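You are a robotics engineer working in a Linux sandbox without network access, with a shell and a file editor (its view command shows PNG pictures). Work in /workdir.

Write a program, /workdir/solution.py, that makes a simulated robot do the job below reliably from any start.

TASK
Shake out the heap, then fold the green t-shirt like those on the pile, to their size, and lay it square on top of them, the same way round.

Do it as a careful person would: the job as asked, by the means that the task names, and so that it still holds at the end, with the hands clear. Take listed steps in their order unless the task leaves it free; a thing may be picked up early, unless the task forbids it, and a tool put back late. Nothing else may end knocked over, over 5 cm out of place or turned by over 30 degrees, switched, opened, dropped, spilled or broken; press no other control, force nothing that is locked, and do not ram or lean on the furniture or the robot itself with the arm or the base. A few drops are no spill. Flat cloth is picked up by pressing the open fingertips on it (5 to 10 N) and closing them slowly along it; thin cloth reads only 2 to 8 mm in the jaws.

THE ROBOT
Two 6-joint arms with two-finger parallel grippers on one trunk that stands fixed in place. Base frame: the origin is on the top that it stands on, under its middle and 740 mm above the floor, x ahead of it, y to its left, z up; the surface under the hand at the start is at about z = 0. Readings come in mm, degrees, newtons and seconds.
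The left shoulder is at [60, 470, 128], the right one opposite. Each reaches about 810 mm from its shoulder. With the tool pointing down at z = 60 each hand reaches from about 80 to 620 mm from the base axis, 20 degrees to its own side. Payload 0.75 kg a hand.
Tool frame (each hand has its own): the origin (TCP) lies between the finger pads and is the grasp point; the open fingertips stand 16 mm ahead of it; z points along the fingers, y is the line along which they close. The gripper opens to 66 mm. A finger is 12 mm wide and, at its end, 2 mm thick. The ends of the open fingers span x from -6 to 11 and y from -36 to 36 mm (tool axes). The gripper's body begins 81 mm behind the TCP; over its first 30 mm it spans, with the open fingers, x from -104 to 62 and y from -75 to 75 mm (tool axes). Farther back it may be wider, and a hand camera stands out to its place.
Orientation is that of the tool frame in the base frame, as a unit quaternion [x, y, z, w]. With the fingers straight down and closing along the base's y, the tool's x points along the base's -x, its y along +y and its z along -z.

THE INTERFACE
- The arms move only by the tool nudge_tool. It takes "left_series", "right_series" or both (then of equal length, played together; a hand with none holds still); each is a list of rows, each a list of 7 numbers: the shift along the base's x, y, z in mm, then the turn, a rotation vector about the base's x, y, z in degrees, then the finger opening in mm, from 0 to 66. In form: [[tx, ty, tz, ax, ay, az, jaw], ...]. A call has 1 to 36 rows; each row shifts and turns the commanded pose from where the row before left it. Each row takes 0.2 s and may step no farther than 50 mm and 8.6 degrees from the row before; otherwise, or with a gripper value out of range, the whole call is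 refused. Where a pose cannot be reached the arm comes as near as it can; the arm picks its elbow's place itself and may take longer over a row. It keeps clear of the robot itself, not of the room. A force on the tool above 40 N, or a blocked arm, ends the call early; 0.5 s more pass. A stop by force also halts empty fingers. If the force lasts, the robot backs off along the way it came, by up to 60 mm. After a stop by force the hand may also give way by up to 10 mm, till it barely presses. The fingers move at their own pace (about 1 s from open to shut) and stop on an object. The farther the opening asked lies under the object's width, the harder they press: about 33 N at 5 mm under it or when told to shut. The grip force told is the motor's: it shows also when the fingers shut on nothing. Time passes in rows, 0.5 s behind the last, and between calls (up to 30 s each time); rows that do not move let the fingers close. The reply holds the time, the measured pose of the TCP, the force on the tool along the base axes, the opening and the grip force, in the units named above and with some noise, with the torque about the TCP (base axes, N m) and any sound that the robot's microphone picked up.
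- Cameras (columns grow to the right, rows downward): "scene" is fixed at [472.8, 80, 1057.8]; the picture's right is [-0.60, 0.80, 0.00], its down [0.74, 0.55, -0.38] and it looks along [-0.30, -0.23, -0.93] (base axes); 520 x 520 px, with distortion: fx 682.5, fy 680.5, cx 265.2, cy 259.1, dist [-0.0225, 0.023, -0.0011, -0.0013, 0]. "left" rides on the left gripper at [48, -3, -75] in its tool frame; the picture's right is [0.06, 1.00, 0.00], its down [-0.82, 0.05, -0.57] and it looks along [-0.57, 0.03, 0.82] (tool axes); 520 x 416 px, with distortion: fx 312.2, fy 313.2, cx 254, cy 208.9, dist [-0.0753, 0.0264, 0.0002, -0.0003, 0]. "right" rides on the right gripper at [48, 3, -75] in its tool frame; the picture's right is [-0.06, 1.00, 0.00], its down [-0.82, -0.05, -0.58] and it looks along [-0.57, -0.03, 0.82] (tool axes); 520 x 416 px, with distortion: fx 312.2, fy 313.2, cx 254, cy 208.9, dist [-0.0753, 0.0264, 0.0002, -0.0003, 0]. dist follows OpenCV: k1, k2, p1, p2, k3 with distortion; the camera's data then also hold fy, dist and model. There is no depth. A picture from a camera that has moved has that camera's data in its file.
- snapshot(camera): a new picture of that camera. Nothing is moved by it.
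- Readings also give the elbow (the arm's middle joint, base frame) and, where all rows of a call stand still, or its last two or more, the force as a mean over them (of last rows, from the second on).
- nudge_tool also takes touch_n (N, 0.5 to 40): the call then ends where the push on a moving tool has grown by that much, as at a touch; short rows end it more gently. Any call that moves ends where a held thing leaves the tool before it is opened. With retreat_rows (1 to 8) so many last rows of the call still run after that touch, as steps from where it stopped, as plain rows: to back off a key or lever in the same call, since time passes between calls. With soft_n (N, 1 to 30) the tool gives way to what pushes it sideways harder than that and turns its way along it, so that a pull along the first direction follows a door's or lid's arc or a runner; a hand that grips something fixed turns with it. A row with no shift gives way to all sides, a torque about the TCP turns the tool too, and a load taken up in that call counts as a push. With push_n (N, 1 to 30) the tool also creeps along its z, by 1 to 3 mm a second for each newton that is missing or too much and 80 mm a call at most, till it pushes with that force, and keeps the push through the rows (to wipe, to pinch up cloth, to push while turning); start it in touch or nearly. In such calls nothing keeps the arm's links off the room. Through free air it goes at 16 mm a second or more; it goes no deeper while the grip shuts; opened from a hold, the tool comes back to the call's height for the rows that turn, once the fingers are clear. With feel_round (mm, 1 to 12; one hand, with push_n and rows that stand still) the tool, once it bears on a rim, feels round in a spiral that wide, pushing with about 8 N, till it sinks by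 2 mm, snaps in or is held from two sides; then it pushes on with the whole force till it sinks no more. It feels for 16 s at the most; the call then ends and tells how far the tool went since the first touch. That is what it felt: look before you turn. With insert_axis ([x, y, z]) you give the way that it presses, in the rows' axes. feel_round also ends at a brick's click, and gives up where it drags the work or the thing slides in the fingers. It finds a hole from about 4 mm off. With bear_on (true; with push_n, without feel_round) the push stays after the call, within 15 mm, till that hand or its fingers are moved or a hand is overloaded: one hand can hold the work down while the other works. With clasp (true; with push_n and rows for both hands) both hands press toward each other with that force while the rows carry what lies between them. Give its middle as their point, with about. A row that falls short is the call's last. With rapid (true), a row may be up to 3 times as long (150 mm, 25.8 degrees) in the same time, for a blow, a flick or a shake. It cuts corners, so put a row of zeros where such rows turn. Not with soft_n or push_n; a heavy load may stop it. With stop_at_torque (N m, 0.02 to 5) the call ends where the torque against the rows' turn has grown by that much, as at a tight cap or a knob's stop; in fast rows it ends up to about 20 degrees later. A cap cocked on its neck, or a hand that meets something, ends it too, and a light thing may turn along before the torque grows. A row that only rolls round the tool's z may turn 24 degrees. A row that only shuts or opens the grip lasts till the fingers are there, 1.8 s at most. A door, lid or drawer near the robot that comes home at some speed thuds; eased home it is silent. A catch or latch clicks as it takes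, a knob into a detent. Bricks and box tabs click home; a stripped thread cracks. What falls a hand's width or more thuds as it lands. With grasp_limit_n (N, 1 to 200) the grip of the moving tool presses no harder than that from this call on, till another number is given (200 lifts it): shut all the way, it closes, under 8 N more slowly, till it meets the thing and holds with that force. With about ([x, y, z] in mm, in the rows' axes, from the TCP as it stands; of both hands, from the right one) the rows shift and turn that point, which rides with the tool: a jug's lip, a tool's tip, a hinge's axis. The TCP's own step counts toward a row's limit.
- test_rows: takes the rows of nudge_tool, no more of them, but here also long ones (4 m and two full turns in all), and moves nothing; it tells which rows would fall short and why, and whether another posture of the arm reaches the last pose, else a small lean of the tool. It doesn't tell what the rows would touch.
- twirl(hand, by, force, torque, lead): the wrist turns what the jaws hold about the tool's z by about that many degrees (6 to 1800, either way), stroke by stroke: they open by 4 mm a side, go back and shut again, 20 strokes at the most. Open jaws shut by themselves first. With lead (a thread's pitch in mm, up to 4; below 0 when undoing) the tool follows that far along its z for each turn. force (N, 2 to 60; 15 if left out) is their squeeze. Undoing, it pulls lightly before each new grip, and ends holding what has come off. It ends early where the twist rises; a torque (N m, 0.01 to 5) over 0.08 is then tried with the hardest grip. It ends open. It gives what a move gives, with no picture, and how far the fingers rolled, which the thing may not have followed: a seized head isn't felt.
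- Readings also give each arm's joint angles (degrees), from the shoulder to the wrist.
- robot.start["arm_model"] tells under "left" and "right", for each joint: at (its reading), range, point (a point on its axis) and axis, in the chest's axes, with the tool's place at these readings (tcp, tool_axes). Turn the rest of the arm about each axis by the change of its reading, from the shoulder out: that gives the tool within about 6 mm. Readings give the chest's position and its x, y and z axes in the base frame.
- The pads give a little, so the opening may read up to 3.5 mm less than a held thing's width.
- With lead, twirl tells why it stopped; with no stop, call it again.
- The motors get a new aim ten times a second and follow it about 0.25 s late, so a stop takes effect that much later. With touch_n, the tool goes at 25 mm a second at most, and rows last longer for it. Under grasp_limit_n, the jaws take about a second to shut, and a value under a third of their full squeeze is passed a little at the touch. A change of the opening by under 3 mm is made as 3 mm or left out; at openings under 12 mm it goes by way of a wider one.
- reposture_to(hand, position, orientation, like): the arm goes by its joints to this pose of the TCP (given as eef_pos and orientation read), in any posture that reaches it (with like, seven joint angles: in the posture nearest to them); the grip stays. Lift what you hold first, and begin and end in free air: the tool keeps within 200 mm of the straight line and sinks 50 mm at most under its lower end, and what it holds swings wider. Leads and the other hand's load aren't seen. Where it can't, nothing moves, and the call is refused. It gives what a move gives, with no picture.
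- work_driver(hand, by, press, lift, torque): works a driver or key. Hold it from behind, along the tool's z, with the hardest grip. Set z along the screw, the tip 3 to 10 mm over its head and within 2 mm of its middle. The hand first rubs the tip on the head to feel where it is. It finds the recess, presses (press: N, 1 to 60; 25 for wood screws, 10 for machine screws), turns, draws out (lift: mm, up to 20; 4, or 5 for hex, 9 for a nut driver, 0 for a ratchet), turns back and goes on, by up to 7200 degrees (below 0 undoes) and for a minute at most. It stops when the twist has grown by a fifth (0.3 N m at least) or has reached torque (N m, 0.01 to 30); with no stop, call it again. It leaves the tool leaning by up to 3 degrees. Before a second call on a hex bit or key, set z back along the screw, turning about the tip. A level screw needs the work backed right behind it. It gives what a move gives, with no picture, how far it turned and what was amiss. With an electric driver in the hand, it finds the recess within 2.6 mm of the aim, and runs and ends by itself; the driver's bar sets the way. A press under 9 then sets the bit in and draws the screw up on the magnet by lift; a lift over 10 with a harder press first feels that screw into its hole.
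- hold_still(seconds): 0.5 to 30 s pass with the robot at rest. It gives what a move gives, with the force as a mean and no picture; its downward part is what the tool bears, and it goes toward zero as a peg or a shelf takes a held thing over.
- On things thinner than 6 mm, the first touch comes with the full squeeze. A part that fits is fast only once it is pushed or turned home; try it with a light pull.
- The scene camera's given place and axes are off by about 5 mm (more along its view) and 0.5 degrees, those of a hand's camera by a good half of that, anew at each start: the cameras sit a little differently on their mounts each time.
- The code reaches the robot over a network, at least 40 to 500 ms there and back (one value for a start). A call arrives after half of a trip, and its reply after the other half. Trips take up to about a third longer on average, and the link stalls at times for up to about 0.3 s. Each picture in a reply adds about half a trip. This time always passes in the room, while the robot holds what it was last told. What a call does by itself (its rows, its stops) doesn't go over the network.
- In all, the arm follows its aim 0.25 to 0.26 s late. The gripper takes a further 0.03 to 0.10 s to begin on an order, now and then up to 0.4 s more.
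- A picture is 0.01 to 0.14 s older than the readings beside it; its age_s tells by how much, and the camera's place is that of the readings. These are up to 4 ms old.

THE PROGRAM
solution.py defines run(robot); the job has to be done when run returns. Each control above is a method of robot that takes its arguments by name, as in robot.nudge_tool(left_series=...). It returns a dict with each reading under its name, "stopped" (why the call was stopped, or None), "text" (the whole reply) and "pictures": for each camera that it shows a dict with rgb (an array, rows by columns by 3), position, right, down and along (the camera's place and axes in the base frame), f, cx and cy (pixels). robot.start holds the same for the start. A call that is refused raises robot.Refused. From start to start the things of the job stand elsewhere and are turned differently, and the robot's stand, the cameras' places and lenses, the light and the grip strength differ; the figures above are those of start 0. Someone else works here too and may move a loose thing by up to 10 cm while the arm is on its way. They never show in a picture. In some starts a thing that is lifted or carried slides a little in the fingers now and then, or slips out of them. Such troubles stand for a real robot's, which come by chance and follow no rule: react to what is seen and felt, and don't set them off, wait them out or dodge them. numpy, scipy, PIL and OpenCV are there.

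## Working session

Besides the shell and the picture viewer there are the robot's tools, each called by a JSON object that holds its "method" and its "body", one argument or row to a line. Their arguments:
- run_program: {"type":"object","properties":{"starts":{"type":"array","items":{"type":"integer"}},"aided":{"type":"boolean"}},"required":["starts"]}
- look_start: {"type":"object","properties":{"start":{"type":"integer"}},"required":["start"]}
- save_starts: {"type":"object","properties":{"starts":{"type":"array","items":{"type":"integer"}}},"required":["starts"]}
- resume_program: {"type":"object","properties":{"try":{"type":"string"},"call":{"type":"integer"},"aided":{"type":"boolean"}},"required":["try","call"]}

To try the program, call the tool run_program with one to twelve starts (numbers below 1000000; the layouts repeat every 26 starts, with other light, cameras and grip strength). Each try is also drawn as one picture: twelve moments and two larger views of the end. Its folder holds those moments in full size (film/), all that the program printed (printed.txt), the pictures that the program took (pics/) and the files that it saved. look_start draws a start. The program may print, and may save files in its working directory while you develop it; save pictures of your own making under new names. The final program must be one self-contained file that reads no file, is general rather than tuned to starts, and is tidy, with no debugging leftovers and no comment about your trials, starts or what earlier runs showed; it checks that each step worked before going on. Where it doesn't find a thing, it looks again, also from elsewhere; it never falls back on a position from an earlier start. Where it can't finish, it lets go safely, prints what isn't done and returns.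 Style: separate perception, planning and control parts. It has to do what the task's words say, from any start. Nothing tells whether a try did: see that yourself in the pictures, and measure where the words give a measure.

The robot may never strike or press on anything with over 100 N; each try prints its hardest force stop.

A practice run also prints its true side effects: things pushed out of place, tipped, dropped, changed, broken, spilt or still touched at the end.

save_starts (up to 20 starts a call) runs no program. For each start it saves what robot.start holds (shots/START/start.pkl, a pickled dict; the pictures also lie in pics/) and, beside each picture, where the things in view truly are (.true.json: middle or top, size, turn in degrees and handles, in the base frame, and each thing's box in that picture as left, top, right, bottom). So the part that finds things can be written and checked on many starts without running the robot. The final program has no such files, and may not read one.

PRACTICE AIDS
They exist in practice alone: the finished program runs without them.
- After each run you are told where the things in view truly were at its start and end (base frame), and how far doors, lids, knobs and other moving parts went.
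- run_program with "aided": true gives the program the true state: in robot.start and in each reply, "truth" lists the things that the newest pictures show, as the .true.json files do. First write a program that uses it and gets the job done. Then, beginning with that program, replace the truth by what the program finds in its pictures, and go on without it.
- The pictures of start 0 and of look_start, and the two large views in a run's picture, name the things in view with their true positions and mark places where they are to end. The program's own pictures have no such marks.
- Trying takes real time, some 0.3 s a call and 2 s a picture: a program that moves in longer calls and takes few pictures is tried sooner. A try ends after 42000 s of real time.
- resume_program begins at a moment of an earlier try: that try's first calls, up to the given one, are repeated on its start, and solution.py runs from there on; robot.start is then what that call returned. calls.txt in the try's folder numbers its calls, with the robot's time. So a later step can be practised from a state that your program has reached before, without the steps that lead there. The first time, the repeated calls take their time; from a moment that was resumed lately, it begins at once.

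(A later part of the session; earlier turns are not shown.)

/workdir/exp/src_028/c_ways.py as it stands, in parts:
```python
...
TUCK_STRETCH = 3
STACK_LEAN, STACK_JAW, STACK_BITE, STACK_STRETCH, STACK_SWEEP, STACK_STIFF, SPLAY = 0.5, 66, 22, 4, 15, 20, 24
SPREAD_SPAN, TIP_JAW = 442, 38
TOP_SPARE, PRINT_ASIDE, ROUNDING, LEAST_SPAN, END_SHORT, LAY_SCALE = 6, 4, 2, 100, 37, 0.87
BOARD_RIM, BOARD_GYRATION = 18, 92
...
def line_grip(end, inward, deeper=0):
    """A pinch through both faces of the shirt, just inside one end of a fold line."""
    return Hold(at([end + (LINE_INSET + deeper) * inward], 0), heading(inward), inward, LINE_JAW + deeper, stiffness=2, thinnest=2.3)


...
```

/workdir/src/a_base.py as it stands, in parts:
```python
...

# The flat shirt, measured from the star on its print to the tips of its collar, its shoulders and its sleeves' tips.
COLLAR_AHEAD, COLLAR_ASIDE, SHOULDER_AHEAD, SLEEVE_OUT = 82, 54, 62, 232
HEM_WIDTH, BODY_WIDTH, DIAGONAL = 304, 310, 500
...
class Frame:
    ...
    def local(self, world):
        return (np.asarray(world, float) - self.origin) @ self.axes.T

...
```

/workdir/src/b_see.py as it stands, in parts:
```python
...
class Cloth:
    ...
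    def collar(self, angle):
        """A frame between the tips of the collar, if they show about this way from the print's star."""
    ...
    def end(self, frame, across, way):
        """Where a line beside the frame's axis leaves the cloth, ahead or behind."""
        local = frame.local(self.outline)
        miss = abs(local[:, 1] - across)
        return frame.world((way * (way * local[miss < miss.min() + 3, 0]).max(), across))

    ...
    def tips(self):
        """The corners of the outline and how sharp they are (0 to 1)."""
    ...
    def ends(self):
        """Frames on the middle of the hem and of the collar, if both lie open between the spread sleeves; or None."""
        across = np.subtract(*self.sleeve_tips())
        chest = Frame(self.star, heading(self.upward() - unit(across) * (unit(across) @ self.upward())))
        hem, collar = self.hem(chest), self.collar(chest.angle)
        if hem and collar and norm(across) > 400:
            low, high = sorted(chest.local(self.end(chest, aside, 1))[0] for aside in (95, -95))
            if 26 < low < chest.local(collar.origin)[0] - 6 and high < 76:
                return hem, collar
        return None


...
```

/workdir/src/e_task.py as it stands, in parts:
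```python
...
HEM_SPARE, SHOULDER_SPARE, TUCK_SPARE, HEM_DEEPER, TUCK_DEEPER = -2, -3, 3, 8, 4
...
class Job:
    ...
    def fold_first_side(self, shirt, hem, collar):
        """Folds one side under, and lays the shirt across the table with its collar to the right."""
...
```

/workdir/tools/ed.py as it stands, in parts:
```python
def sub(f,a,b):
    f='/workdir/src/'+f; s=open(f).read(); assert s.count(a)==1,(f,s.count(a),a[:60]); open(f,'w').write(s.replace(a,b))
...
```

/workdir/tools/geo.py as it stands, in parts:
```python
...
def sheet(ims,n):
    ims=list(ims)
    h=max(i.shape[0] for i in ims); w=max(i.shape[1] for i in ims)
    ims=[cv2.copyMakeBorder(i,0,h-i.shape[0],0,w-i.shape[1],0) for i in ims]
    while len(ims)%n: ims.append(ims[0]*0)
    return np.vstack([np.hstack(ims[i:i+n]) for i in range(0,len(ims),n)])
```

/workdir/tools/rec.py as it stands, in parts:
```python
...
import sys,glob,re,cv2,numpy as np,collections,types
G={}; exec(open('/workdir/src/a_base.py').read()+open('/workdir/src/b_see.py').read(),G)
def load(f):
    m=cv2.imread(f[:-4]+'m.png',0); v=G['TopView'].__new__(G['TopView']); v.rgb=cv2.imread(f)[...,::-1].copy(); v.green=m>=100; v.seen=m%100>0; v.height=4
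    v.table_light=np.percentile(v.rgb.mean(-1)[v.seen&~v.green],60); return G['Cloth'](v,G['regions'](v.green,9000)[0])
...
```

```bash
cd /workdir && cat src/e_task.py
```

```text
# ----------------------------------------------------------------------------- looking

def ring(centre, radius, height):
    return at(centre + np.vstack([share * radius * direction(np.arange(0, 360, 22.5)) for share in (1, 0.6)]), height)


@dataclass
class Sighting:
    """The top of the pile as one hand saw it from above."""

    hand: str
    pose: np.ndarray
    top: Cloth
    box: Box


class Eyes:
    """Finds the pile and the shirt, moving a hand's camera where the scene camera does not suffice."""

    LOOKOUTS = [(300, 270), (300, -270), (130, 250), (130, -250), (300, 0)]

    def __init__(self, hands, planner):
        self.hands, self.planner = hands, planner
        self.offsets = {hand: [] for hand in HANDS}
        self.sighting = None

    def from_above(self, points):
        """Brings a hand's camera over these points; returns that hand."""
        views = {hand: self.planner.viewpoint(hand, points) for hand in HANDS}
        hand = min(views, key=lambda h: views[h][0])
        if views[hand][0] >= FORBIDDEN:
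            raise Setback("no hand can look there")
        self.hands.rest(**{hand: views[hand][1]})
        return hand

    def likely_piles(self):
        """Places where the pile may be: where it was last, then wherever green cloth with a print shows."""
        def pictures():
            self.hands.rest()
            yield from map(self.hands.camera, ("scene",) + HANDS)
            for place in self.LOOKOUTS:
                yield self.hands.camera(self.from_above(ring(np.array(place), 130, PILE_TOP)))

        if self.planner.pile is not None:
            yield at(self.planner.pile.grid(30), PILE_TOP)
        for camera in pictures():
            for cloth in printed_things(camera, PILE_TOP):
                yield ring(cloth.centre, 130, PILE_TOP)

    def sight_pile(self, points):
        """The best of a few looks at the pile from above these points; None if it is not there."""
        best, fewest = None, 300
        for attempt in range(4):
            hand, middle = self.from_above(points), points.mean(0)[:2]
            found = printed_things(self.hands.camera(hand), PILE_TOP - 12)
            top = min(found, key=lambda cloth: norm(cloth.centre - middle), default=None)
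            if top is None:
                break
            points = ring(top.centre, 140, PILE_TOP)
            if top.star is not None:
                box = Box(top.outline, heading(top.upward()))
                faults = len(top.hidden) + 3 * max(0, norm(box.origin - middle) - 35)
                if faults < fewest and area(top.mask) > 0.75 * box.size.prod() and box.size.max() < 300:
                    best, fewest = Sighting(hand, self.hands.aim[hand], top, box), faults
                points = at(box.grid(20 + 10 * attempt), PILE_TOP)
            if fewest < 20:
                break
        return best

    def star_under(self, hand, place):
        """Where a hand finds the star on the pile from close above this place; None if it cannot."""
        for _ in range(3):
            cost, pose = self.planner.hover(hand, at(place, PILE_TOP))
            if cost >= FORBIDDEN:
                break
            self.hands.rest(**{hand: pose})
            view = TopView(self.hands.camera(hand), PILE_TOP)
            expected, place = place, find_star(view, view.seen & (norm(MAP_POINTS - place) < 90))
            if place is None or norm(place - expected) < 20:
                return place
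        return None

    def find_pile(self):
        """The pile's box. As every camera is a little off, it is placed by the mean of those that see its print."""
        for sighting in filter(None, map(self.sight_pile, self.likely_piles())):
            box, stars, turn = sighting.box, [], 0
            self.planner.pile = box
            for hand in HANDS[::1 if box.origin[1] > 0 else -1]:
                with suppress(Setback):
                    star = self.star_under(hand, stars[0] if stars else sighting.top.star)
                    stars += [] if star is None else [star]
            self.hands.rest()
            for top in printed_things(self.hands.camera("scene"), PILE_TOP):
                if top.star is not None and norm(top.star - sighting.top.star) < 70:
                    stars.append(top.star)
                    whole = Box(top.outline, box.angle)
                    if len(top.hidden) < 100 and abs(whole.size - box.size).max() < 20:
                        turn = 0.8 * (whole.angle - box.angle)
            if stars:
                self.sighting = sighting
                return box.moved(np.sum(stars - sighting.top.star, axis=0) / (len(stars) + 0.3), turn)
        raise GiveUp("the pile was not found")

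    def top_of_pile(self):
        """What lies on the pile now, seen from where the bare pile was last seen."""
        hand, box = self.sighting.hand, self.sighting.box
        self.hands.rest(**{hand: self.sighting.pose})
        view = TopView(self.hands.camera(hand), PILE_TOP + 15)
        found = [Cloth(view, green) for green in regions(view.green, 12000)]
        if not found:
            raise Setback("the pile is not where it was seen")
        return min(found, key=lambda cloth: norm(cloth.centre - box.origin))

    def table_view(self, camera, height):
        """A top view with the pile blanked out."""
        view, corners = TopView(camera, height), self.planner.pile.corners(PILE_MARGIN)
        eye, level = camera.position[:2], camera.position[2]
        shadow = np.vstack([corners, eye + (corners - eye) * (level - height) / (level - PILE_TOP)])
        blank = region_of(cv2.convexHull(shadow.astype(np.float32))[:, 0])
        view.green &= ~blank
        view.seen &= ~blank
        return view

    def find_shirt(self, height):
        """The shirt as it lies on the table; None if it is not there."""
        self.hands.rest()
        view, pile = self.table_view(self.hands.camera("scene"), height), self.planner.pile
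        for extra_looks, place in enumerate(self.LOOKOUTS[::-1] + [None]):
            found = regions(view.green, 9000)
            if found:
                shirt = Cloth(view, found[0])
                hidden = shirt.hidden[(abs(pile.local(shirt.hidden)) > pile.size / 2 + 22).any(1)]
                if len(hidden) < 40 or extra_looks >= 3:
                    return shirt
                place = hidden[np.argmin(norm(hidden - hidden.mean(0)))]
            if place is None:
                return None
            with suppress(Setback):
                hand = self.from_above(ring(np.array(place), 110, height))
                camera = self.hands.camera(hand)
                register(camera, self.hands.pose(hand)[:3], view, place)
                view.fill_from(self.table_view(camera, height))

    def usual_offset(self, hand):
        """Where the scene camera has things, less where this hand has found them so far."""
        return np.median(self.offsets[hand][-3:], axis=0) if self.offsets[hand] else np.zeros(2)

    def offset(self, hand, view, focus):
        """Where the view has the cloth under this hand, less where the hand finds it."""
        offset, agreement = local_offset(self.hands.camera(hand), view, focus, self.usual_offset(hand))
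        if agreement > AGREEMENT:
            self.offsets[hand].append(offset)
            return offset
        now = self.table_view(self.hands.camera("scene"), view.height)
        if area(now.green & view.seen & ~grow(view.green, 8)) > 600:
            raise Setback("the cloth is not where it was seen")
        return self.usual_offset(hand)


# ----------------------------------------------------------------------------- the job

AGREEMENT = 0.55
PUSH_JAW, GLIDE = 50, 1
HEM_SPARE, SHOULDER_SPARE, TUCK_SPARE, HEM_DEEPER, TUCK_DEEPER = -2, -3, 3, 8, 4
TRIAL_SPAN, TRIAL_STRAIN, LOOSE_GRIPS = 260, 22, (12, 6, 3)
LAY_HEIGHTS = -10, -28, 8, -20, 0
EASY_COST = 150
ATTEMPTS, SPREAD_STEPS = 6, 30


def stages(ways, which):
    return {hand: way[which] for hand, way in ways.items()}


class Job:
    def __init__(self, robot):
        self.planner = Planner(robot.start)
        self.hands = Hands(robot, self.planner)
        self.eyes = Eyes(self.hands, self.planner)
        self.lifted = False     # whether the shirt has left the heap that it was found in
        self.pile_home = None   # where the pile belongs, while it is slid aside
        self.drift = np.zeros(2)  # how far off its aim the shirt has come to lie on the pile, in the pile's axes

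    @property
    def pile_side(self):
        return int(np.sign(self.planner.pile.origin[1]))

    @property
    def pile_hand(self):
        return HANDS[self.pile_side < 0]

    def room(self, x):
        """How far the table is free toward the pile's side, at this distance ahead."""
        points = self.planner.pile.grid(count=25)
        return np.min(self.pile_side * points[:, 1] + np.maximum(abs(points[:, 0] - x) - 70, 0))

    def cheapest(self, alternatives, lowest=FORBIDDEN):
        best = None
        for holds in alternatives:
            if sum(hold.price for hold in holds.values()) < lowest:
                cost, ways = self.planner.carry(holds)
                if cost < lowest:
                    lowest, best = cost, (ways, holds)
        if best is None:
            raise Setback("the shirt lies out of reach")
        return best

    def take(self, view, alternatives, anchored=False):
        """Pinches the cloth by the cheapest of some holds; returns the hands' poses from there on.

        The ways follow the cloth as the hands find it; anchored ones keep their planned ends.
        """
        ways, holds = self.cheapest(alternatives)
        self.hands.rest(**stages(ways, 0))
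        self.hands.move({hand: shifted(way[1], -self.eyes.usual_offset(hand)) for hand, way in ways.items()})
        for hand, way in ways.items() if view else ():
            share = np.clip(np.linspace(1.5, -1.5, len(way)), 0, 1)[:, None] if anchored else 1
            way[:, :2] -= share * self.eyes.offset(hand, view, way[1, :2])
        self.hands.pinch(stages(ways, 2), holds)
        self.lifted = True
        for hand, way in ways.items():
            way[:, 2] += 0.8 * np.clip(self.hands.pose(hand)[2] - way[2, 2] - 1, -10, 10)
        return stages(ways, slice(3, None))

    def put(self, ways, steered=()):
        """Carries the cloth to the end of the ways and lets go; the last poses may be steered in parts of given lengths."""
        marks = -2 - sum(steered) + np.cumsum([0, *steered])
        self.hands.carry(stages(ways, slice(marks[0])))
        self.hands.steer(ways, [slice(min(first, last - 1), last) for first, last in zip(marks, marks[1:])])
        self.hands.let_go({hand: way[-2:] + self.hands.aim[hand] - way[-3] for hand, way in ways.items()})

    def shake_and_put(self, ways, count, shakes):
        """Carries the cloth up, shakes it, and lays it down along so many last points of its track."""
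        self.hands.carry(stages(ways, slice(-count - 2)), step=44)
        self.hands.shake(shakes)
        self.put(stages(ways, slice(-count - 2, None)))

    def hang(self, shirt, grips, goal, hang):
        self.shake_and_put(self.take(shirt.view, plan_hang(grips, goal, hang), anchored=True), len(hang.way), hang.shakes)

    # Shaking out

    def lanes(self, hand, grip):
        """Ways for one hand to lay the shirt out across the table, away from the pile."""
        x, side = 260, self.pile_side
        return [plan_drag(hand, replace(grip, price=grip.price + (540 - start - end) / 2),
                          np.array([x, side * start]), np.array([x, -side * end]))
                for end in (410, 220, 150) for start in (min(130, self.room(x) - 50), 40)]

    def drag_out(self, view, grips):
        alternatives = [lane for grip in grips for hand in HANDS for lane in self.lanes(hand, grip)]
        alternatives.sort(key=lambda holds: sum(hold.price for hold in holds.values()))
        self.shake_and_put(self.take(view, alternatives, anchored=True), len(DRAG_WAY) - 1, 2)

    def drag_by_corner(self, shirt):
        """Lays the shirt out by a corner that sticks out, best one on the pile's side, where the last drag began."""
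        def merit(tip):
            return norm(tip[0] - shirt.centre) + 60 * tip[1] + 0.3 * self.pile_side * tip[0][1]

        tips = sorted(shirt.tips() + [(point, 0) for point in shirt.diagonal()], key=merit, reverse=True)
        self.drag_out(shirt.view, [replace(tip_grip(shirt, tip[0]), price=merit(tips[0]) - merit(tip)) for tip in tips[:6]])

    def hang_by_corners(self, shirt, corners, hang):
        """Lays the shirt out from two corners, so that what lay underneath comes to lie on top."""
        left, right = sorted(corners, key=lambda point: -point[1])
        bulk_ahead = Frame(right, heading(left - right)).local(shirt.centre)[1] < -40
        x = 430 if bulk_ahead else 135
        goal = Frame((x, self.pile_side * min(-40, self.room(x) - 275, self.room(280) - 240)), 0 if bulk_ahead else 180)
        self.hang(shirt, [tip_grip(shirt, tip, 25) for tip in (left, right)], goal, hang)
        return goal

    def hang_by_apex(self, shirt, line, side):
        """Takes the corner farthest from the line that the shirt hung by, most likely a sleeve, and an end of that line.

        Returns the new line and the side on which that corner has come to lie.
        """
        apex = shirt.extreme(-line.along)
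        ends = [shirt.extreme(unit((0, way) + line.along), line.origin + (0, 230 * way), 120) for way in ([side] if side else (1, -1))]
        end = max(ends, key=lambda point: norm(point - apex))
        length = np.clip(norm(end - apex) + 20, 200, 2 * SLEEVE_OUT + 5 if side else DIAGONAL)
        return self.hang_by_corners(shirt, (apex, end), line_hang(length)), np.sign(apex[1] - end[1])

    def hang_by_sleeves(self, shirt, tips, collar_ahead, higher):
        x = 275 if collar_ahead else 225
        goal = Frame((x, self.pile_side * np.clip(self.room(x) - 262, -120, -60)), 0 if collar_ahead else 180)
        self.hang(shirt, [tip_grip(shirt, tip) for tip in tips], goal, spread_hang(higher))

    def take_off_pile(self):
        box, bare = self.eyes.sighting.box, self.eyes.sighting.top.view
        top = self.eyes.top_of_pile()
        added = top.mask & top.view.green & bare.seen & ~grow(bare.green, 4)
        if area(added) < 1500:
            raise GiveUp("the shirt was not found")
        pile = self.planner.pile
        place = pile.world(np.clip(box.local(MAP_POINTS[added].mean(0)), -60, 60))
        self.drag_out(None, [Hold(at([place], PILE_TOP + 5), pile.angle, unit(pile.origin - place))])

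    def untangle(self):
        """Steps that bring out both sleeves from any tangle; each is sent the shirt as it then lies."""
        while True:
            shirt = yield
            for _ in range(4):
                if norm(np.subtract(*shirt.diagonal())) < DIAGONAL - 60:
                    self.drag_by_corner(shirt)
                    shirt = yield
            corners, side = shirt.diagonal(), 0
            line = self.hang_by_corners(shirt, corners, line_hang(min(norm(np.subtract(*corners)) + 35, DIAGONAL - 10)))
            for _ in range(3):
                line, side = self.hang_by_apex((yield), line, side)

    def spread(self):
        """Shakes the shirt out until it lies face up; returns it with frames on its hem and its collar."""
        lays, untangling = 0, None
        for step in range(SPREAD_STEPS):
            shirt = self.eyes.find_shirt(4)
            try:
                if shirt is None:
                    self.take_off_pile()
                    continue
                sleeves, tee = shirt.sleeve_tips(), shirt.tee()
                if not self.lifted and step < 3:
                    self.hang_by_sleeves(shirt, shirt.diagonal(), self.planner.pile.along[0] > 0, 0)
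                elif sleeves and (ends := shirt.ends()):
                    return shirt, *ends
                elif (sleeves or tee and area(shirt.print) > 600) and lays < len(LAY_HEIGHTS):
                    tips, upward = (sleeves, shirt.upward()) if sleeves else (tee[0], tee[1].along)
                    lays, untangling = lays + 1, None
                    self.hang_by_sleeves(shirt, tips, wrap(heading(tips[0] - tips[1]) - heading(upward)) > 0, LAY_HEIGHTS[lays - 1])
                elif tee and lays < len(LAY_HEIGHTS):
                    untangling = None
                    self.hang_by_corners(shirt, tee[1].world([(0, HEM_WIDTH / 2), (0, -HEM_WIDTH / 2)]), HEM_HANG)
                else:
                    if untangling is None:
                        lays, untangling = 0, self.untangle()
                        next(untangling)
                    untangling.send(shirt)
            except Setback:
                untangling = None
                self.recover()
        raise GiveUp("the shirt could not be spread out")

    def recover(self):
        """Lays out on the table whatever a hand still holds, and gets the hands clear."""
        holding = sorted(filter(self.hands.holds, HANDS), key=lambda hand: hand == self.pile_hand)
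        if holding and self.hands.aim[holding[0]][2] > PILE_TOP:
            hand = holding[0]
            with suppress(Setback):
                self.hands.get_clear([other for other in HANDS if other != hand])
                ways = self.cheapest(self.lanes(hand, Hold(at([(260, 100 * SIDE[hand])], 150), 0, None)))[0]
                self.hands.rest(**stages(ways, -len(DRAG_WAY) - 2))
                self.shake_and_put(stages(ways, slice(-len(DRAG_WAY) - 2, None)), len(DRAG_WAY) - 1, 2)
        self.hands.get_clear()

    # Folding

    def fold_first_side(self, shirt, hem, collar):
        """Folds one side under, and lays the shirt across the table with its collar to the right."""
        half = self.planner.pile.size[1] / 2
        shoulder = shirt.end(collar, -half - SHOULDER_SPARE, 1)
        shoulder -= max((shoulder - shirt.star) @ collar.along - SHOULDER_AHEAD, 0) * collar.along
        grips = [line_grip(shirt.end(hem, -half - HEM_SPARE, -1), hem.along, HEM_DEEPER), line_grip(shoulder, -collar.along)]
        side = self.pile_side
        goal = Frame((255 - 20 * side - half, side * min(-95, self.room(260) - 240 + 12 * side)), 180)
        near, far = sorted((grip.track[0, :2] for grip in grips), key=lambda point: point[0])
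        pull = max(TRIAL_SPAN - norm(far - near), 0) * unit(far - near)
        hang = line_hang(LINE_LENGTH - HEM_DEEPER)
        grips = [led(grip, pull * (grip.track[0, 0] > near[0])) for grip in grips]
        ways = self.take(shirt.view, plan_hang(grips, goal, hang), anchored=True)
        self.trial_pull(stages(ways, 0))
        self.shake_and_put(ways, len(hang.way), hang.shakes)

    def trial_pull(self, poses):
        """Draws hem and shoulder apart; if the cloth resists, the shoulder's pinch has caught a layer underneath."""
        pinches, slack = dict(self.hands.aim), self.hands.strain()
        self.hands.carry(poses)
        for force in LOOSE_GRIPS:
            if self.hands.strain() - slack > TRIAL_STRAIN:
                self.hands.loosen("right", force)
        if self.hands.strain() - slack > TRIAL_STRAIN:
            self.hands.move({hand: shifted(pose, 0.3 * (pinches[hand] - pose)[:2]) for hand, pose in poses.items()})
            self.hands.get_clear(["right"])
            raise Setback("the fingers caught a layer too many")

    def folded_so_far(self, height, least, most, fill):
        """The shirt, if it lies straight across the table, face up and with a width between these."""
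        shirt = self.eyes.find_shirt(height)
        if shirt is not None and shirt.star is not None and area(shirt.print) > 1800 and shirt.upward()[1] < -0.8:
            edge = shirt.long_edge(-90, -1)
            length, width = np.ptp(edge.local(shirt.outline), axis=0)
            if 385 < length < 465 and least < width < most and area(shirt.mask) > fill * length * width:
                return shirt, edge
        raise Setback("a side did not fold straight")

    def fold_second_side(self):
        shirt, edge = self.folded_so_far(6, 270, 365, 0.68)
        half = self.planner.pile.size[1] / 2
        corner = edge.local(shirt.extreme(unit(edge.across - 1.3 * edge.along)))[1]
        collar = shirt.collar(edge.angle)
        centres = corner - HEM_WIDTH / 2, edge.local(collar.origin)[1] if collar else edge.local(shirt.star)[1] - 8
        grips = [line_grip(shirt.end(edge, 0.7 * centre + 0.3 * (half + spare) + half + spare + TUCK_SPARE, way), -way * edge.along,
                           TUCK_DEEPER * (way < 0))
                 for centre, spare, way in zip(centres, (HEM_SPARE, SHOULDER_SPARE), (-1, 1))]
        self.put(self.take(shirt.view, plan_tuck(grips, edge.across)), steered=(2,))

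    # Stacking

    def touching_pile(self, plan):
        """The pile hand's poses for a plan that is meant to touch the pile; the hand goes to hover over its start."""
        hand, pile, self.planner.pile = self.pile_hand, self.planner.pile, None
        try:
            way = self.cheapest(plan)[0][hand]
        finally:
            self.planner.pile = pile
        self.hands.rest(**{hand: way[0]})
        self.hands.move({hand: way[1]})
        return way[2:]

    def push_pile(self, distance, turn):
        hand, pile = self.pile_hand, self.planner.pile
        way = self.touching_pile(plan_push(hand, pile, distance, turn))
        self.hands.touch({hand: way[0]}, {hand: PUSH_JAW})
        self.pile_home = self.pile_home or pile
        self.hands.move({hand: way[:-2] + self.hands.aim[hand] - way[0]}, step=7, push_n=GLIDE)
        self.planner.pile = slid(pile, distance, turn)
        self.hands.ease([hand])
        self.hands.move({hand: np.vstack([way[-2:], shifted(way[-1], (0, 0, 50))])})

    def push_needed(self, fold):
        """How the pile has to slide and turn for the hand from the other side to reach over it."""
        pile = self.planner.pile
        way = -self.pile_side * np.sign(pile.across[1])
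        most = np.clip(way * wrap(pile.angle - 180 * (pile.along[0] < 0)) + 14, 0, 28)
        limits = (EASY_COST, FORBIDDEN) if pile.corners()[:, 0].min() > 120 else (FORBIDDEN,)
        try:
            for limit, distance in itertools.product(limits, [0, *range(30, 166, 15)]):
                turn = -way * min(0.3 * distance, most)
                self.planner.pile = slid(pile, way * max(distance - 22, 0), turn)
                if limit == FORBIDDEN or self.room(280) > 105:
                    with suppress(Setback):
                        self.cheapest(plan_stacking(*fold, self.planner.pile.moved(-self.drift @ pile.axes)), limit)
                        return way * distance, turn
        finally:
            self.planner.pile = pile
        self.drift[:] = 0
        raise Setback("the pile is out of reach")

    def stack(self):
        for _ in range(4):
            self.planner.pile = pile = self.eyes.find_pile()
            strip = self.folded_so_far(10, pile.size[1] - 25, pile.size[1] + 40, 0.82)[0]
            fold = cross_fold(strip, pile)
            distance, turn = self.push_needed(fold)
            if not distance:
                plan = plan_stacking(*fold, pile.moved(-self.drift @ pile.axes))
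                return self.put(self.take(strip.view, plan, anchored=True), steered=(1, 1, 1, 1, 3, 1))
            self.push_pile(distance, turn)
        raise GiveUp("the pile could not be brought within reach")

    def check_pile(self):
        fit = Fit(self.eyes.top_of_pile(), self.eyes.sighting.box)
        self.drift += fit.shift
        if not fit.square:
            raise Setback("the shirt does not lie neatly on the pile")

    def restore_pile(self):
        if self.pile_home is not None:
            pile = self.planner.pile
            self.push_pile(pile.local(self.pile_home.origin)[1], wrap(self.pile_home.angle - pile.angle))

    def do(self):
        self.hands.get_clear()
        self.planner.pile = self.eyes.find_pile()
        for _ in range(ATTEMPTS):
            try:
                self.fold_first_side(*self.spread())
                self.fold_second_side()
                self.stack()
                return self.check_pile()
            except Setback as setback:
                print("Starting over:", setback)
                self.recover()
        raise GiveUp("the shirt does not lie neatly folded on the pile")


def run(robot):
    job = Job(robot)
    for step in (job.do, job.hands.get_clear, job.restore_pile, job.hands.get_clear, job.hands.rest):
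        try:
            step()
        except (GiveUp, Setback, robot.Refused) as reason:
            print("Not done:", reason)
```

```bash
cd /workdir && cp -r src exp/src_030 && cat tools/side2.py && cat tools/survey.py && cat tools/steps.sh && cat tools/score.py && cat tools/ed.py && ls shots | tr '\n' ' '
```

```text
import sys,glob,re,ast,numpy as np
from rec import G,load
A=[]; ev=ast.literal_eval
for run in sys.argv[1:]:
    for d in sorted(glob.glob(f'/workdir/runs/{run}_start*')):
        t=open(d+'/log.txt').read(); m=re.search(r'STEP fold_second_side\n.*?LOOK #(\d+) c',t,re.S)
        if not m: continue
        pre=t[:m.start()]; k=re.findall(r'LOOK #(\d+) c',pre)[-1]; f1=pre[pre.rindex('STEP fold_first'):]
        c=load(f'{d}/look_{int(m[1]):03d}.png')
        if c.star is None: continue
        e=c.long_edge(-90,-1); K=c.collar(e.angle); a=e.local(c.star)[1]; a2=e.local(K.origin)[1] if K else a-6
        hem=e.local(c.extreme(G['unit'](e.across-1.3*e.along)))[1]-152
        c=load(f'{d}/look_{int(k):03d}.png'); E=c.sleeve_tips() and c.ends()
        if not E: continue
        K=E[1]; F=G['Frame'](c.star,K.angle); tips=[K.local(c.extreme(K.along,K.world((0,s*54)),30)) for s in(1,-1)]
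        offs=[(ev(a_),ev(b),ev(x),float(g)) for a_,b,x,g in re.findall(r'offset #\d+ (\[.*?\]) (\[.*?\]) exp (\[.*?\]) agree (\S+)',f1)][-1]
        p=ev(re.findall(r'shut #.*r (\[.*?\])',f1.split('strain')[0])[-1]); P=K.local(np.array(p[:2])+offs[1]); s=[float(x) for x in re.findall(r'strain (\S+)',f1)]
        A.append([(a+a2+6)/2,tips[0][1]-tips[1][1],tips[1][1],K.local(c.star)[1],-K.local(c.star)[0],P[1],P[0],(np.array(offs[1])-offs[2])@K.across,offs[3]*100,max(s)-s[0]>22,hem]); print(run,d.split('start')[1].rjust(5),np.round(A[-1]).astype(int))
A=np.array(A,float); print('a tipdist neartip starlat starback pinchlat pinchalong offdiff agree loosen hem'); print(A.mean(0).round(1),A.std(0).round(1),np.corrcoef(A.T)[0].round(2),sep='\n')
X=np.c_[A[:,[1,3,4,5,6,9]]-A[:,[1,3,4,5,6,9]].mean(0),np.ones(len(A))]; w=np.linalg.lstsq(X,A[:,0],rcond=None)[0]; print(w.round(2),(A[:,0]-X@w).std())
"""survey.py N scale starts: the start's scene picture as a map, unseen parts in red"""
import sys,pickle,cv2,numpy as np
from rec import G
from geo import sheet
ims=[]
for s in sys.argv[3:]:
    p=pickle.load(open(f'/workdir/shots/{s}/start.pkl','rb'))['pictures']['scene']; v=G['TopView'](G['Camera'](p,False),4); im=v.rgb[...,::-1].copy(); im[~v.seen]=im[~v.seen]//2+np.uint8([0,0,110])
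    im=cv2.resize(np.ascontiguousarray(im[60:500,70:330].transpose(1,0,2)[::-1,::-1]),None,fx=float(sys.argv[2]),fy=float(sys.argv[2]),interpolation=cv2.INTER_AREA); cv2.putText(im,s,(3,11),0,.4,(255,0,0),1); ims.append(im)
cv2.imwrite('/workdir/view/a.png',sheet(ims,int(sys.argv[1])))
#!/bin/bash
# steps.sh run: one line per try
for d in $(ls -d /workdir/runs/$1_* | sort -V); do echo -n "${d##*start}: "; grep -E "STEP|strain|SETBACK|DROP|FIT|CRASH|Traceback|  !|REPOST" $d/log.txt | sed 's/STEP //; s/ *strain /s/; s/SETBACK in \([a-z_]*\) : \(.\{0,28\}\).*/!\1(\2)/; s/hang_by_/h_/; s/fold_first_side/F1/; s/fold_second_side/F2/; s/drag_by_corner/drag/; s/ *! .*out of reach.*short by \([0-9]*\).*/short\1/; s/ *! stopped.*//; s/ print.*//; s/  */ /g' | uniq | tr '\n' ' ' | cut -c1-600; echo; done
"""score.py run [all]: true corners of the shirt in the frame of the pile's top shirt, at each look at the pile"""
import sys,glob,re,json,numpy as np
for d in sorted(glob.glob(f'/workdir/runs/{sys.argv[1]}_*'),key=lambda d:int(re.search(r'start(\d+)',d)[1])):
    t=open(d+'/log.txt').read(); M=list(re.finditer(r'TOP #\d+ pile \((\[.*?\]), (-?[\d.]+)\)\n.*own (\[.*\]) neck (\[.*?\]) open ([\d.]+) top ([\d.]+) corners (\[.*\]) sides (.*)\n\s*seen (.*)',t))
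    for m in M if len(sys.argv)>2 else M[:1]+M[1:][-1:]:
        c=np.array(eval(m[1])); a=np.radians(float(m[2])); R=np.array([[np.cos(a),np.sin(a)],[-np.sin(a),np.cos(a)]]); L=lambda s:np.round((np.array(eval(s))[...,:2]-c)@R.T).astype(int).tolist()
        K=sorted(L(m[7]),key=lambda p:(p[0]>-20,p[1]))
        print(' '.join(map(str,(d.split('start')[1],K,'hem',L(m[3])[:2],'neck',L(m[4]),'top',m[6][:-2],m[9]))).replace(', ',','))
def sub(f,a,b):
    f='/workdir/src/'+f; s=open(f).read(); assert s.count(a)==1,(f,s.count(a),a[:60]); open(f,'w').write(s.replace(a,b))
def cut(f,a,b,new=''):
    f='/workdir/src/'+f; s=open(f).read(); i=s.index(a); j=s.index(b,i+1) if b else len(s); open(f,'w').write(s[:i]+new+s[j:])
0 1 10 11 1171 12 13 14 15 16 17 18 19 2 20 200 201 202 203 204 2046 205 206 207 208 209 21 210 211 212 213 214 215 216 217 218 219 22 220 221 222 223 224 225 226 227 228 229 23 230 231 232 233 234 235 236 237 238 239 24 240 241 242 243 244 245 246 247 248 249 25 250 251 252 253 254 255 256 257 258 259 26 260 261 262 263 264 265 266 267 268 269 27 270 271 272 273 274 275 276 277 28 29 3 30 31 32 33 34 35 36 37 38 39 4 40 41 42 43 44 45 5 6 7 8 9 
```

```bash
cd /workdir/tools && cat > /tmp/e1.py <<'E'
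from ed import *
sub('a_base.py','''# The flat shirt, measured from the star on its print to the tips of its collar, its shoulders and its sleeves' tips.
COLLAR_AHEAD, COLLAR_ASIDE, SHOULDER_AHEAD, SLEEVE_OUT = 82, 54, 62, 232''','''# The flat shirt, measured from the star on its print, which sits a little to the left of its middle.
STAR_ASIDE, COLLAR_AHEAD, COLLAR_ASIDE, SHOULDER_AHEAD, SLEEVE_OUT = 10, 82, 54, 62, 232''')
sub('b_see.py','''"""Frames on the middle of the hem and of the collar, if both lie open between the spread sleeves; or None."""''','''"""Frames on the middle of the hem and on the star, if hem and collar lie open between the sleeves; or None."""''')
sub('b_see.py','''                return hem, collar
''','''                return hem, chest
''')
sub('e_task.py','returns it with frames on its hem and its collar."""','returns it with frames on its hem and its chest."""')
sub('e_task.py','''def fold_first_side(self, shirt, hem, collar):''','''def fold_first_side(self, shirt, hem, chest):''')
sub('e_task.py','''        shoulder = shirt.end(collar, -half - SHOULDER_SPARE, 1)
        shoulder -= max((shoulder - shirt.star) @ collar.along - SHOULDER_AHEAD, 0) * collar.along
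''','''        shoulder = shirt.end(chest, -STAR_ASIDE - half - SHOULDER_SPARE, 1)
        shoulder -= max(chest.local(shoulder)[0] - SHOULDER_AHEAD, 0) * chest.along
''')
sub('e_task.py','line_grip(shoulder, -collar.along)]','line_grip(shoulder, -chest.along)]')
sub('e_task.py','edge.local(shirt.star)[1] - 8','edge.local(shirt.star)[1] - STAR_ASIDE')
sub('c_plan.py','LAY_SCALE = 6, 4, 2, 100, 37, 0.87','LAY_SCALE = 7, 4, 2, 100, 32, 0.875')
sub('c_plan.py','0.5, 66, 22, 4, 15, 20, 24','0.5, 66, 22, 7, 15, 20, 24')
sub('e_task.py','LAY_HEIGHTS = -10, -28, 8, -20, 0','LAY_HEIGHTS = -16, -30, 6, -22, -6')
E
PYTHONPATH=. python /tmp/e1.py; cat fake.py; cat make.py; cat rec.py; python - <<'E'
import cv2
from geo import sheet
ims=[cv2.imread(f'/workdir/shots/{s}/pics/000_scene.png') for s in (2046,237,1171,227,268,0)]
cv2.imwrite('/workdir/view/a.png',sheet([cv2.resize(i,None,fx=.7,fy=.7,interpolation=cv2.INTER_AREA) for i in ims],3))
E
```

```text
"""fake.py starts...: kinematic stand-in with drawn pictures and an ideal cloth, to catch errors before a real try"""
import sys,json,pickle,numpy as np,os,time,cv2
from scipy.spatial.transform import Rotation as Rot
from geo import project
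class Fake:
    class Refused(Exception): pass
    def __init__(s,st,G):
        s.G=G; s.start=pickle.load(open(f'/workdir/shots/{st}/start.pkl','rb')); T={}; s.rng=np.random.default_rng(st+int(os.environ.get('SEED',0))*1000)
        for k in range(st%26,46,26):
          for c in ['scene','left','right']:
            for t in json.load(open(f'/workdir/shots/{k}/pics/000_{c}.true.json'))['things']:
                key=t['name']+('top' if t['name'].startswith('folded') and t['centre'][2]>30 else '')
                if k==st or key not in T: T[key]=t
        s.T=T; s.start['truth']=list(T.values()) if os.environ.get('AID') else None; s.l=dict(s.start); s.l['text']='clock: 0'; s.mount={}
        for h in('left','right'):
            R=Rot.from_quat(s.l[h+'_orientation']).as_matrix(); p=s.start['pictures'][h]
            s.mount[h]=((np.array(p['position'])-s.l[h+'_eef_pos'])@R,np.array([p[k] for k in('right','down','along')])@R)
        t=T['green t-shirt']; a,b=np.array(t['own_corners'])[2:,:2]; F=G['Frame']((a+b)/2,G['heading'](a-b))
        s.polys=[F.world([(125,0),(60,40),(30,75),(-30,75),(-60,40),(-125,0),(-60,-40),(0,-60),(60,-40)])]; s.marks=[]; s.z=3
        p=T['folded green t-shirttop']; s.pile=G['Frame'](p['centre'][:2],p['yaw']+90); s.B=p['centre'][1]<0; s.shakes=0; s.worst=99; s.gap=99; s.sides=0
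        for n in [n for n in G if n.startswith('plan_') and n!='plan_lay_down']:
            def g(*a,_f=G[n],_n=n,**k): s.op=(_n,a); return _f(*a,**k)
            G[n]=g
        J=G['Job'].__init__
        def init(j,r): J(j,r); s.job=j
        G['Job'].__init__=init
    def apply(s):
        n,a=s.op; G=s.G; s.marks=[]; N=lambda *v: s.rng.normal(size=len(v))*v*float(os.environ.get('NOISE',1))
        F=G['Frame']; sym=lambda h:h+[(x,-y) for x,y in h[::-1]]
        def marks(f): s.marks=[(f.world([(255,32),(338,0),(255,-32)]),(250,250,250)),(f.world([(338,7),(338,-7),(352,-7),(352,7.)]),(240,215,40))]
        if n=='plan_hang' and a[2].shakes==2:
            g=a[1]; f=F(g.world((-335,0))+N(6,8),g.angle+N(2)[0]); s.polys=[f.world(sym([(170,153),(280,160),(295,190),(325,235),(388,125),(410,80),(430,55),(419,25)]))]; marks(f); s.f=f
        elif n=='plan_hang' and a[0][0].thinnest:
            g=a[1]; f=F(g.origin,-90+N(2)[0]); s.f=f=F(f.world((-200,92))+N(4,4),f.angle); s.polys=[f.world([(0,153),(260,160),(257,188),(317,235),(388,125),(410,80),(430,55),(419,0),(430,-55),(403,-93),(0,-93)])]; marks(f)
        elif n=='plan_hang':
            g=a[1]; T=lambda P:g.world([(-y,x-252) for x,y in P]); s.polys=[T([(0,0),(161,204),(138,219),(138,296),(269,282),(350,270),(435,201),(463,124),(504,0)])]; s.sides+=1
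            if s.sides%2==0: q=T([(339,170),(339-63,170-78)]); u=G['unit'](q[0]-q[1]); marks(F(q[0]-345*u,G['heading'](u)))
        elif n=='plan_drag': p=s.job.hands.aim[s.last][:2]; d=s.job.pile_side; s.polys=[p+np.array([(0,-15*d),(60,200*d),(50,330*d),(0,470*d),(-50,300*d)])]
        elif n=='plan_tuck': s.polys=[s.f.world([(0,93),(403,93),(430,55),(419,0),(430,-55),(403,-93),(0,-93)])]; marks(s.f)
        elif n in('plan_stacking','plan_nudge'): s.polys=[]
    def nudge_tool(s,**k):
        s.l=dict(s.l); B={}; done=False; G=s.G
        for h in('left','right'):
            rows=k.get(h+'_series'); P=[]
            def pose():
                R=Rot.from_quat([s.l[h+'_orientation']]).as_matrix(); return G['poses_of'](s.l[h+'_eef_pos']+16*R[:,:,2],R)[0]
            if rows:
                assert len(rows)<=36; f=3 if k.get('rapid') else 1; n=len(rows)
                for r in rows:
                    assert np.linalg.norm(r[:3])<=50*f and np.linalg.norm(r[3:6])<=8.6*f and 0<=r[6]<=66,r
                    if s.l[h+'_grip_width']==5 and r[6]>5: done=True; s.last=h
                    s.l[h+'_eef_pos']=list(np.array(s.l[h+'_eef_pos'])+r[:3]); s.l[h+'_orientation']=list((Rot.from_rotvec(r[3:6],degrees=True)*Rot.from_quat(s.l[h+'_orientation'])).as_quat()); s.l[h+'_grip_width']=0 if s.l[h+'_grip_width']==0 and r[6]==0 else max(r[6],5); P.append(pose())
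            s.l[h+'_joint angles']=np.insert(s.job.planner.arms[h].solve(pose())[0][0],2,0)*([-1,1,-1,1,-1,1,-1] if h=='left' else 1)
            m,B[h]=s.job.planner.slack(h,P or [pose()])
            if rows and s.l['clock']>0:
                s.worst=min(s.worst,m.min())
                if m.min()<-5: G['log']('FAKE slack',h,m.min().round(),np.round(P[m.argmin()]))
        g=G['gaps'](B['left'],B['right']).min(); s.gap=min(s.gap,g)
        if g<5: G['log']('FAKE gap',g)
        if k.get('rapid'):
            s.shakes+=1
            if s.shakes==int(os.environ.get('SLIP',0)): s.l[os.environ.get('HAND','left')+'_grip_width']=0
        if done: s.apply()
        if hasattr(s,'op') and s.op[0]=='plan_push': s.pile=G['slid'](s.pile,*s.op[1][2:]); s.op=('pushed',)
        s.l['clock']+=.2*n+.5
        return s.l
    def snapshot(s,camera):
        p=dict(s.start['pictures'][camera]); at=s.G['at']
        if camera!='scene':
            R=Rot.from_quat(s.l[camera+'_orientation']).as_matrix(); o,A=s.mount[camera]
            p['position']=s.l[camera+'_eef_pos']+R@o; p['right'],p['down'],p['along']=A@R.T
        H,W=p['rgb'].shape[:2]; uv=np.stack(np.meshgrid(np.arange(W),np.arange(H)),-1).astype(float)
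        n=cv2.undistortPoints(uv.reshape(-1,1,2),np.array([[p['f'],0,p['cx']],[0,p['fy'],p['cy']],[0,0,1]]),np.array(p['dist'],float)).reshape(H,W,2)
        ray=at(n,1.)@np.array([p[k] for k in('right','down','along')]); im=np.full((H,W,3),185,np.uint8); o=np.array(p['position']); g=(50,110,60)
        for z,items in((s.z,[(q,g) for q in s.polys]+s.marks),(50,[(s.pile.world([(-108,88),(86,88),(108,50),(98,0),(108,-50),(86,-88),(-108,-88)]),g),(s.pile.world([(-70,38),(25,0),(-70,-38)]),(250,250,250)),(s.pile.world([(22,7),(36,7),(36,-7),(22,-7)]),(240,215,40))])):
            tex=np.zeros((1400,1400,3),np.uint8)
            for q,c in items: cv2.fillPoly(tex,[np.round(q+700).astype(np.int32)],c)
            w=(o[:2]+ray[...,:2]*((z-o[2])/np.minimum(ray[...,2:],-1e-3))+700).astype(np.float32); L=cv2.remap(tex,w,None,cv2.INTER_NEAREST); m=L.any(-1); im[m]=L[m]
        if camera!='scene': im[s.G['behind_fingers'](n[...,0]*.95,n[...,1]-.02)]=25
        p['rgb']=im; cv2.imwrite(camera+'.png',im[...,::-1])
        return {'pictures':{camera:p}}
if __name__=='__main__':
    for st in sys.argv[1:]:
        os.makedirs('/tmp/fk/'+st,exist_ok=True); os.chdir('/tmp/fk/'+st)
        G={'__name__':'__main__'}; exec(compile(open('/workdir/solution.py').read(),'/workdir/solution.py','exec'),G)
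        t=time.time()
        try: r=Fake(int(st),G)
        except KeyError as e: print(st,'no truth',e); continue
        G['run'](r)
        print(st,'t %.0f cpu %.0f slack %.0f gap %.0f'%(r.l['clock'],time.time()-t,r.worst,r.gap),r.op[0] if hasattr(r,'op') else '',[l.strip()[:90] for l in open('log.txt') if 'SETBACK' in l or 'FAKE' in l][:3],flush=True)
"""make.py final | make.py [start='python statements' ...] : builds solution.py (with logging unless final)"""
import sys,pickle,glob
src=''.join(open(f).read() for f in sorted(glob.glob('/workdir/src/?_*.py')))
if sys.argv[1:]!=['final']:
    K={}; R=None
    if sys.argv[1:2]==['resume']: R=sys.argv[2]; del sys.argv[1:]
    H=None
    if sys.argv[1:2]==['hash']: H=sys.argv[2:]; del sys.argv[1:]
    for a in sys.argv[1:]:
        s,v=a.split('=',1); p=pickle.load(open(f'/workdir/shots/{s}/start.pkl','rb'))['pictures']
        K[round(float(p['left']['f']*7+p['scene']['f']+3*p['scene']['position'][0]),1)]=v
    assert len(K)==len(sys.argv)-1
    src+=''.join(open(f).read() for f in glob.glob('/workdir/src/exp.py'))+open('/workdir/src/dev.py').read()+f'_KEYS={K!r}; _RESUME={R!r}; _HASH={H!r}\n'; print([int(a.split('=')[0]) for a in sys.argv[1:]])
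open('/workdir/solution.py','w').write(src)
"""rec.py runs: what the recognisers say of all saved looks"""
import sys,glob,re,cv2,numpy as np,collections,types
G={}; exec(open('/workdir/src/a_base.py').read()+open('/workdir/src/b_see.py').read(),G)
def load(f):
    m=cv2.imread(f[:-4]+'m.png',0); v=G['TopView'].__new__(G['TopView']); v.rgb=cv2.imread(f)[...,::-1].copy(); v.green=m>=100; v.seen=m%100>0; v.height=4
    v.table_light=np.percentile(v.rgb.mean(-1)[v.seen&~v.green],60); return G['Cloth'](v,G['regions'](v.green,9000)[0])
if __name__=='__main__':
    C=collections.defaultdict(list)
    for run in sys.argv[1:]:
        for d in glob.glob(f'/workdir/runs/{run}_start*'):
            last='start'
            for l in open(d+'/log.txt'):
                if l.startswith('STEP') and l.split()[1] not in('fold_second_side','stack','push_pile'): last=l.split()[1]
                m=re.match(r'LOOK #(\d+) c',l); f=m and f'{d}/look_{int(m[1]):03d}.png'
                if m and last!='fold_first_side' and glob.glob(f[:-4]+'m.png'):
                    c=load(f); s=c.sleeve_tips(); C[last,'ends' if s and c.ends() else 'sleeves' if s else '-','tee' if c.tee() else '-','print' if G['area'](c.print)>600 else '-'].append(f"{run[1:]}/{d.split('start')[1]}/{m[1]}")
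    for k in sorted(C): print(k,len(C[k]),*C[k][:7])Traceback (most recent call last):
  File "/tmp/e1.py", line 18, in <module>
    sub('c_plan.py','LAY_SCALE = 6, 4, 2, 100, 37, 0.87','LAY_SCALE = 7, 4, 2, 100, 32, 0.875')
    ~~~^^^^^^^^^^^^^^^^^^^^^^^^^^^^^^^^^^^^^^^^^^^^^^^^^^^^^^^^^^^^^^^^^^^^^^^^^^^^^^^^^^^^^^^^
  File "/workdir/tools/ed.py", line 2, in sub
    f='/workdir/src/'+f; s=open(f).read(); assert s.count(a)==1,(f,s.count(a),a[:60]); open(f,'w').write(s.replace(a,b))
                                                  ^^^^^^^^^^^^^
AssertionError: ('/workdir/src/c_plan.py', 0, 'LAY_SCALE = 6, 4, 2, 100, 37, 0.87')
```

View /workdir/view/a.png

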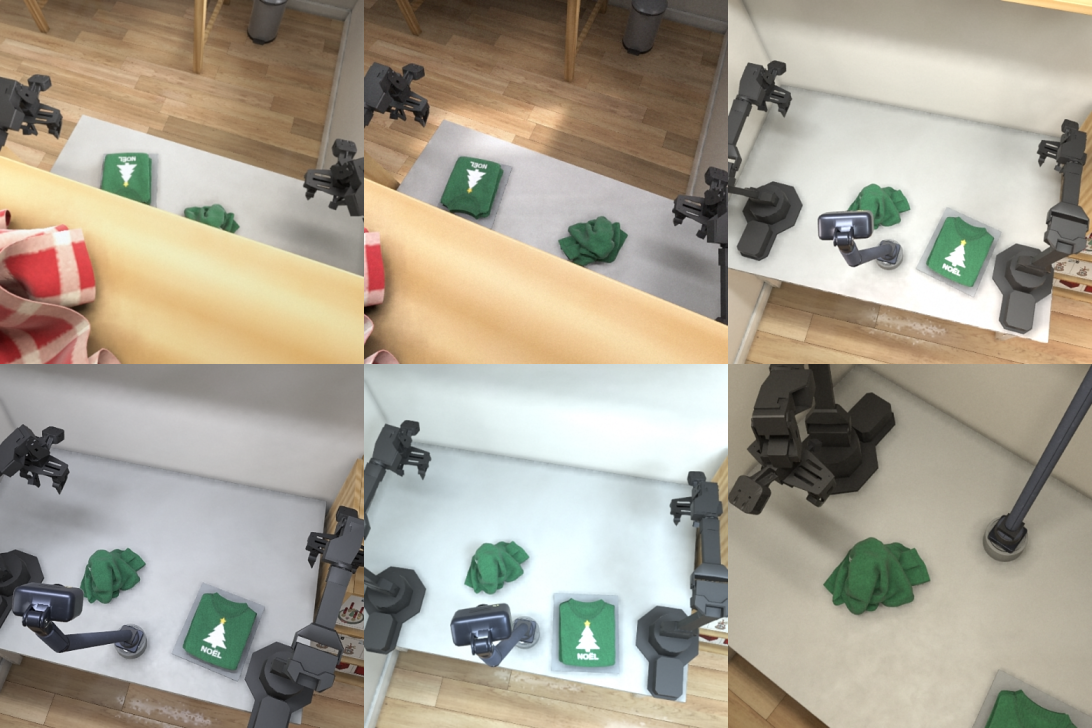

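```bash
cd /workdir/tools && grep -n "TOP_SPARE, PRINT\|^STACK_LEAN\|^LAY_HEIGHTS" ../src/*.py; cat > /tmp/e1.py <<'E'
from ed import *
sub('c_ways.py','LAY_SCALE = 6, 4, 2, 100, 37, 0.87','LAY_SCALE = 7, 4, 2, 100, 32, 0.875')
sub('c_ways.py','0.5, 66, 22, 4, 15, 20, 24','0.5, 66, 22, 7, 15, 20, 24')
sub('e_task.py','LAY_HEIGHTS = -10, -28, 8, -20, 0','LAY_HEIGHTS = -16, -30, 6, -22, -6')
E
PYTHONPATH=. python /tmp/e1.py
cat > /tmp/c.py <<'E'
import sys,pickle,cv2,numpy as np,glob,os
from rec import G
for s in sorted(os.listdir('/workdir/shots'),key=int):
    p=pickle.load(open(f'/workdir/shots/{s}/start.pkl','rb'))['pictures']['scene']; v=G['TopView'](G['Camera'](p,False),4)
    P=G['MAP_POINTS']; zone=(P[...,0]>20)&(P[...,0]<440)&(abs(P[...,1])<400)
    im=cv2.GaussianBlur(v.rgb.astype(np.float32),(0,0),2); w=(im[...,0]-im[...,2])/(im[...,0]+im[...,2]+10); m=v.seen&~G['grow'](v.green,10)
    q=np.percentile(w[m&zone],[1,5,50,95,99.5]); a=np.percentile(w[m],[3,10])
    if q[-1]-q[0]>.07 or abs(a[0]-q[1])>.04: print(s,np.round(q*100).astype(int),np.round(a*100).astype(int),np.round(p['position']))
E
PYTHONPATH=. python /tmp/c.py
```

```text
../src/c_ways.py:11:STACK_LEAN, STACK_JAW, STACK_BITE, STACK_STRETCH, STACK_SWEEP, STACK_STIFF, SPLAY = 0.5, 66, 22, 4, 15, 20, 24
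../src/c_ways.py:13:TOP_SPARE, PRINT_ASIDE, ROUNDING, LEAST_SPAN, END_SHORT, LAY_SCALE = 6, 4, 2, 100, 37, 0.87
../src/e_task.py:167:LAY_HEIGHTS = -10, -28, 8, -20, 0Traceback (most recent call last):
  File "/tmp/c.py", line 1, in <module>
    import sys,pickle,cv2,numpy as np,glob,os
ModuleNotFoundError: No module named 'cv2'
```

```bash
cd /workdir/tools && echo $PYTHONPATH; cp /tmp/c.py ./_c.py; python _c.py
```

```text
3 [ 0  1  2 11 24] [1 1] [  58.  -68. 1122.]
12 [-2  0  1  7  8] [-1  0] [ 114.   73. 1111.]
15 [-2 -2  3  6  7] [-2 -1] [-136.  -30. 1093.]
237 [-1  0 17 21 23] [0 0] [   9. -137. 1081.]
248 [3 5 5 6 6] [0 5] [  82.  112. 1068.]
261 [0 1 3 8 9] [1 1] [ -27.   67. 1090.]
268 [-10  -6  -5  -2  -1] [-8 -5] [-255. -126. 1406.]
271 [0 5 6 7 8] [0 5] [  67.  153. 1072.]
1171 [-8 -1  1  2  3] [-1  1] [-330. -178. 1418.]
2046 [ 0  1 13 20 36] [1 1] [ -53.  -48. 1071.]
```

```bash
cd /workdir/tools && cat > _c.py <<'E'
import sys,pickle,cv2,numpy as np,glob,os
from rec import G
from geo import sheet
ims=[]
for s in (3,237,2046,12,15,261):
    p=pickle.load(open(f'/workdir/shots/{s}/start.pkl','rb'))['pictures']['scene']; v=G['TopView'](G['Camera'](p,False),4)
    im=cv2.GaussianBlur(v.rgb.astype(np.float32),(0,0),2); w=(im[...,0]-im[...,2])/(im[...,0]+im[...,2]+10); m=v.seen&~G['grow'](v.green,10)
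    w=w-np.percentile(w[m],10)
    c=cv2.applyColorMap(np.clip(w*1275,0,255).astype(np.uint8),cv2.COLORMAP_JET); c[~m]=0
    for a in (v.rgb[...,::-1],c): ims.append(cv2.resize(np.ascontiguousarray(a[60:500,70:330].transpose(1,0,2)[::-1,::-1]),None,fx=.6,fy=.6))
cv2.imwrite('/workdir/view/a.png',sheet(ims,4))
E
python _c.py
```

```text
(no output)
```

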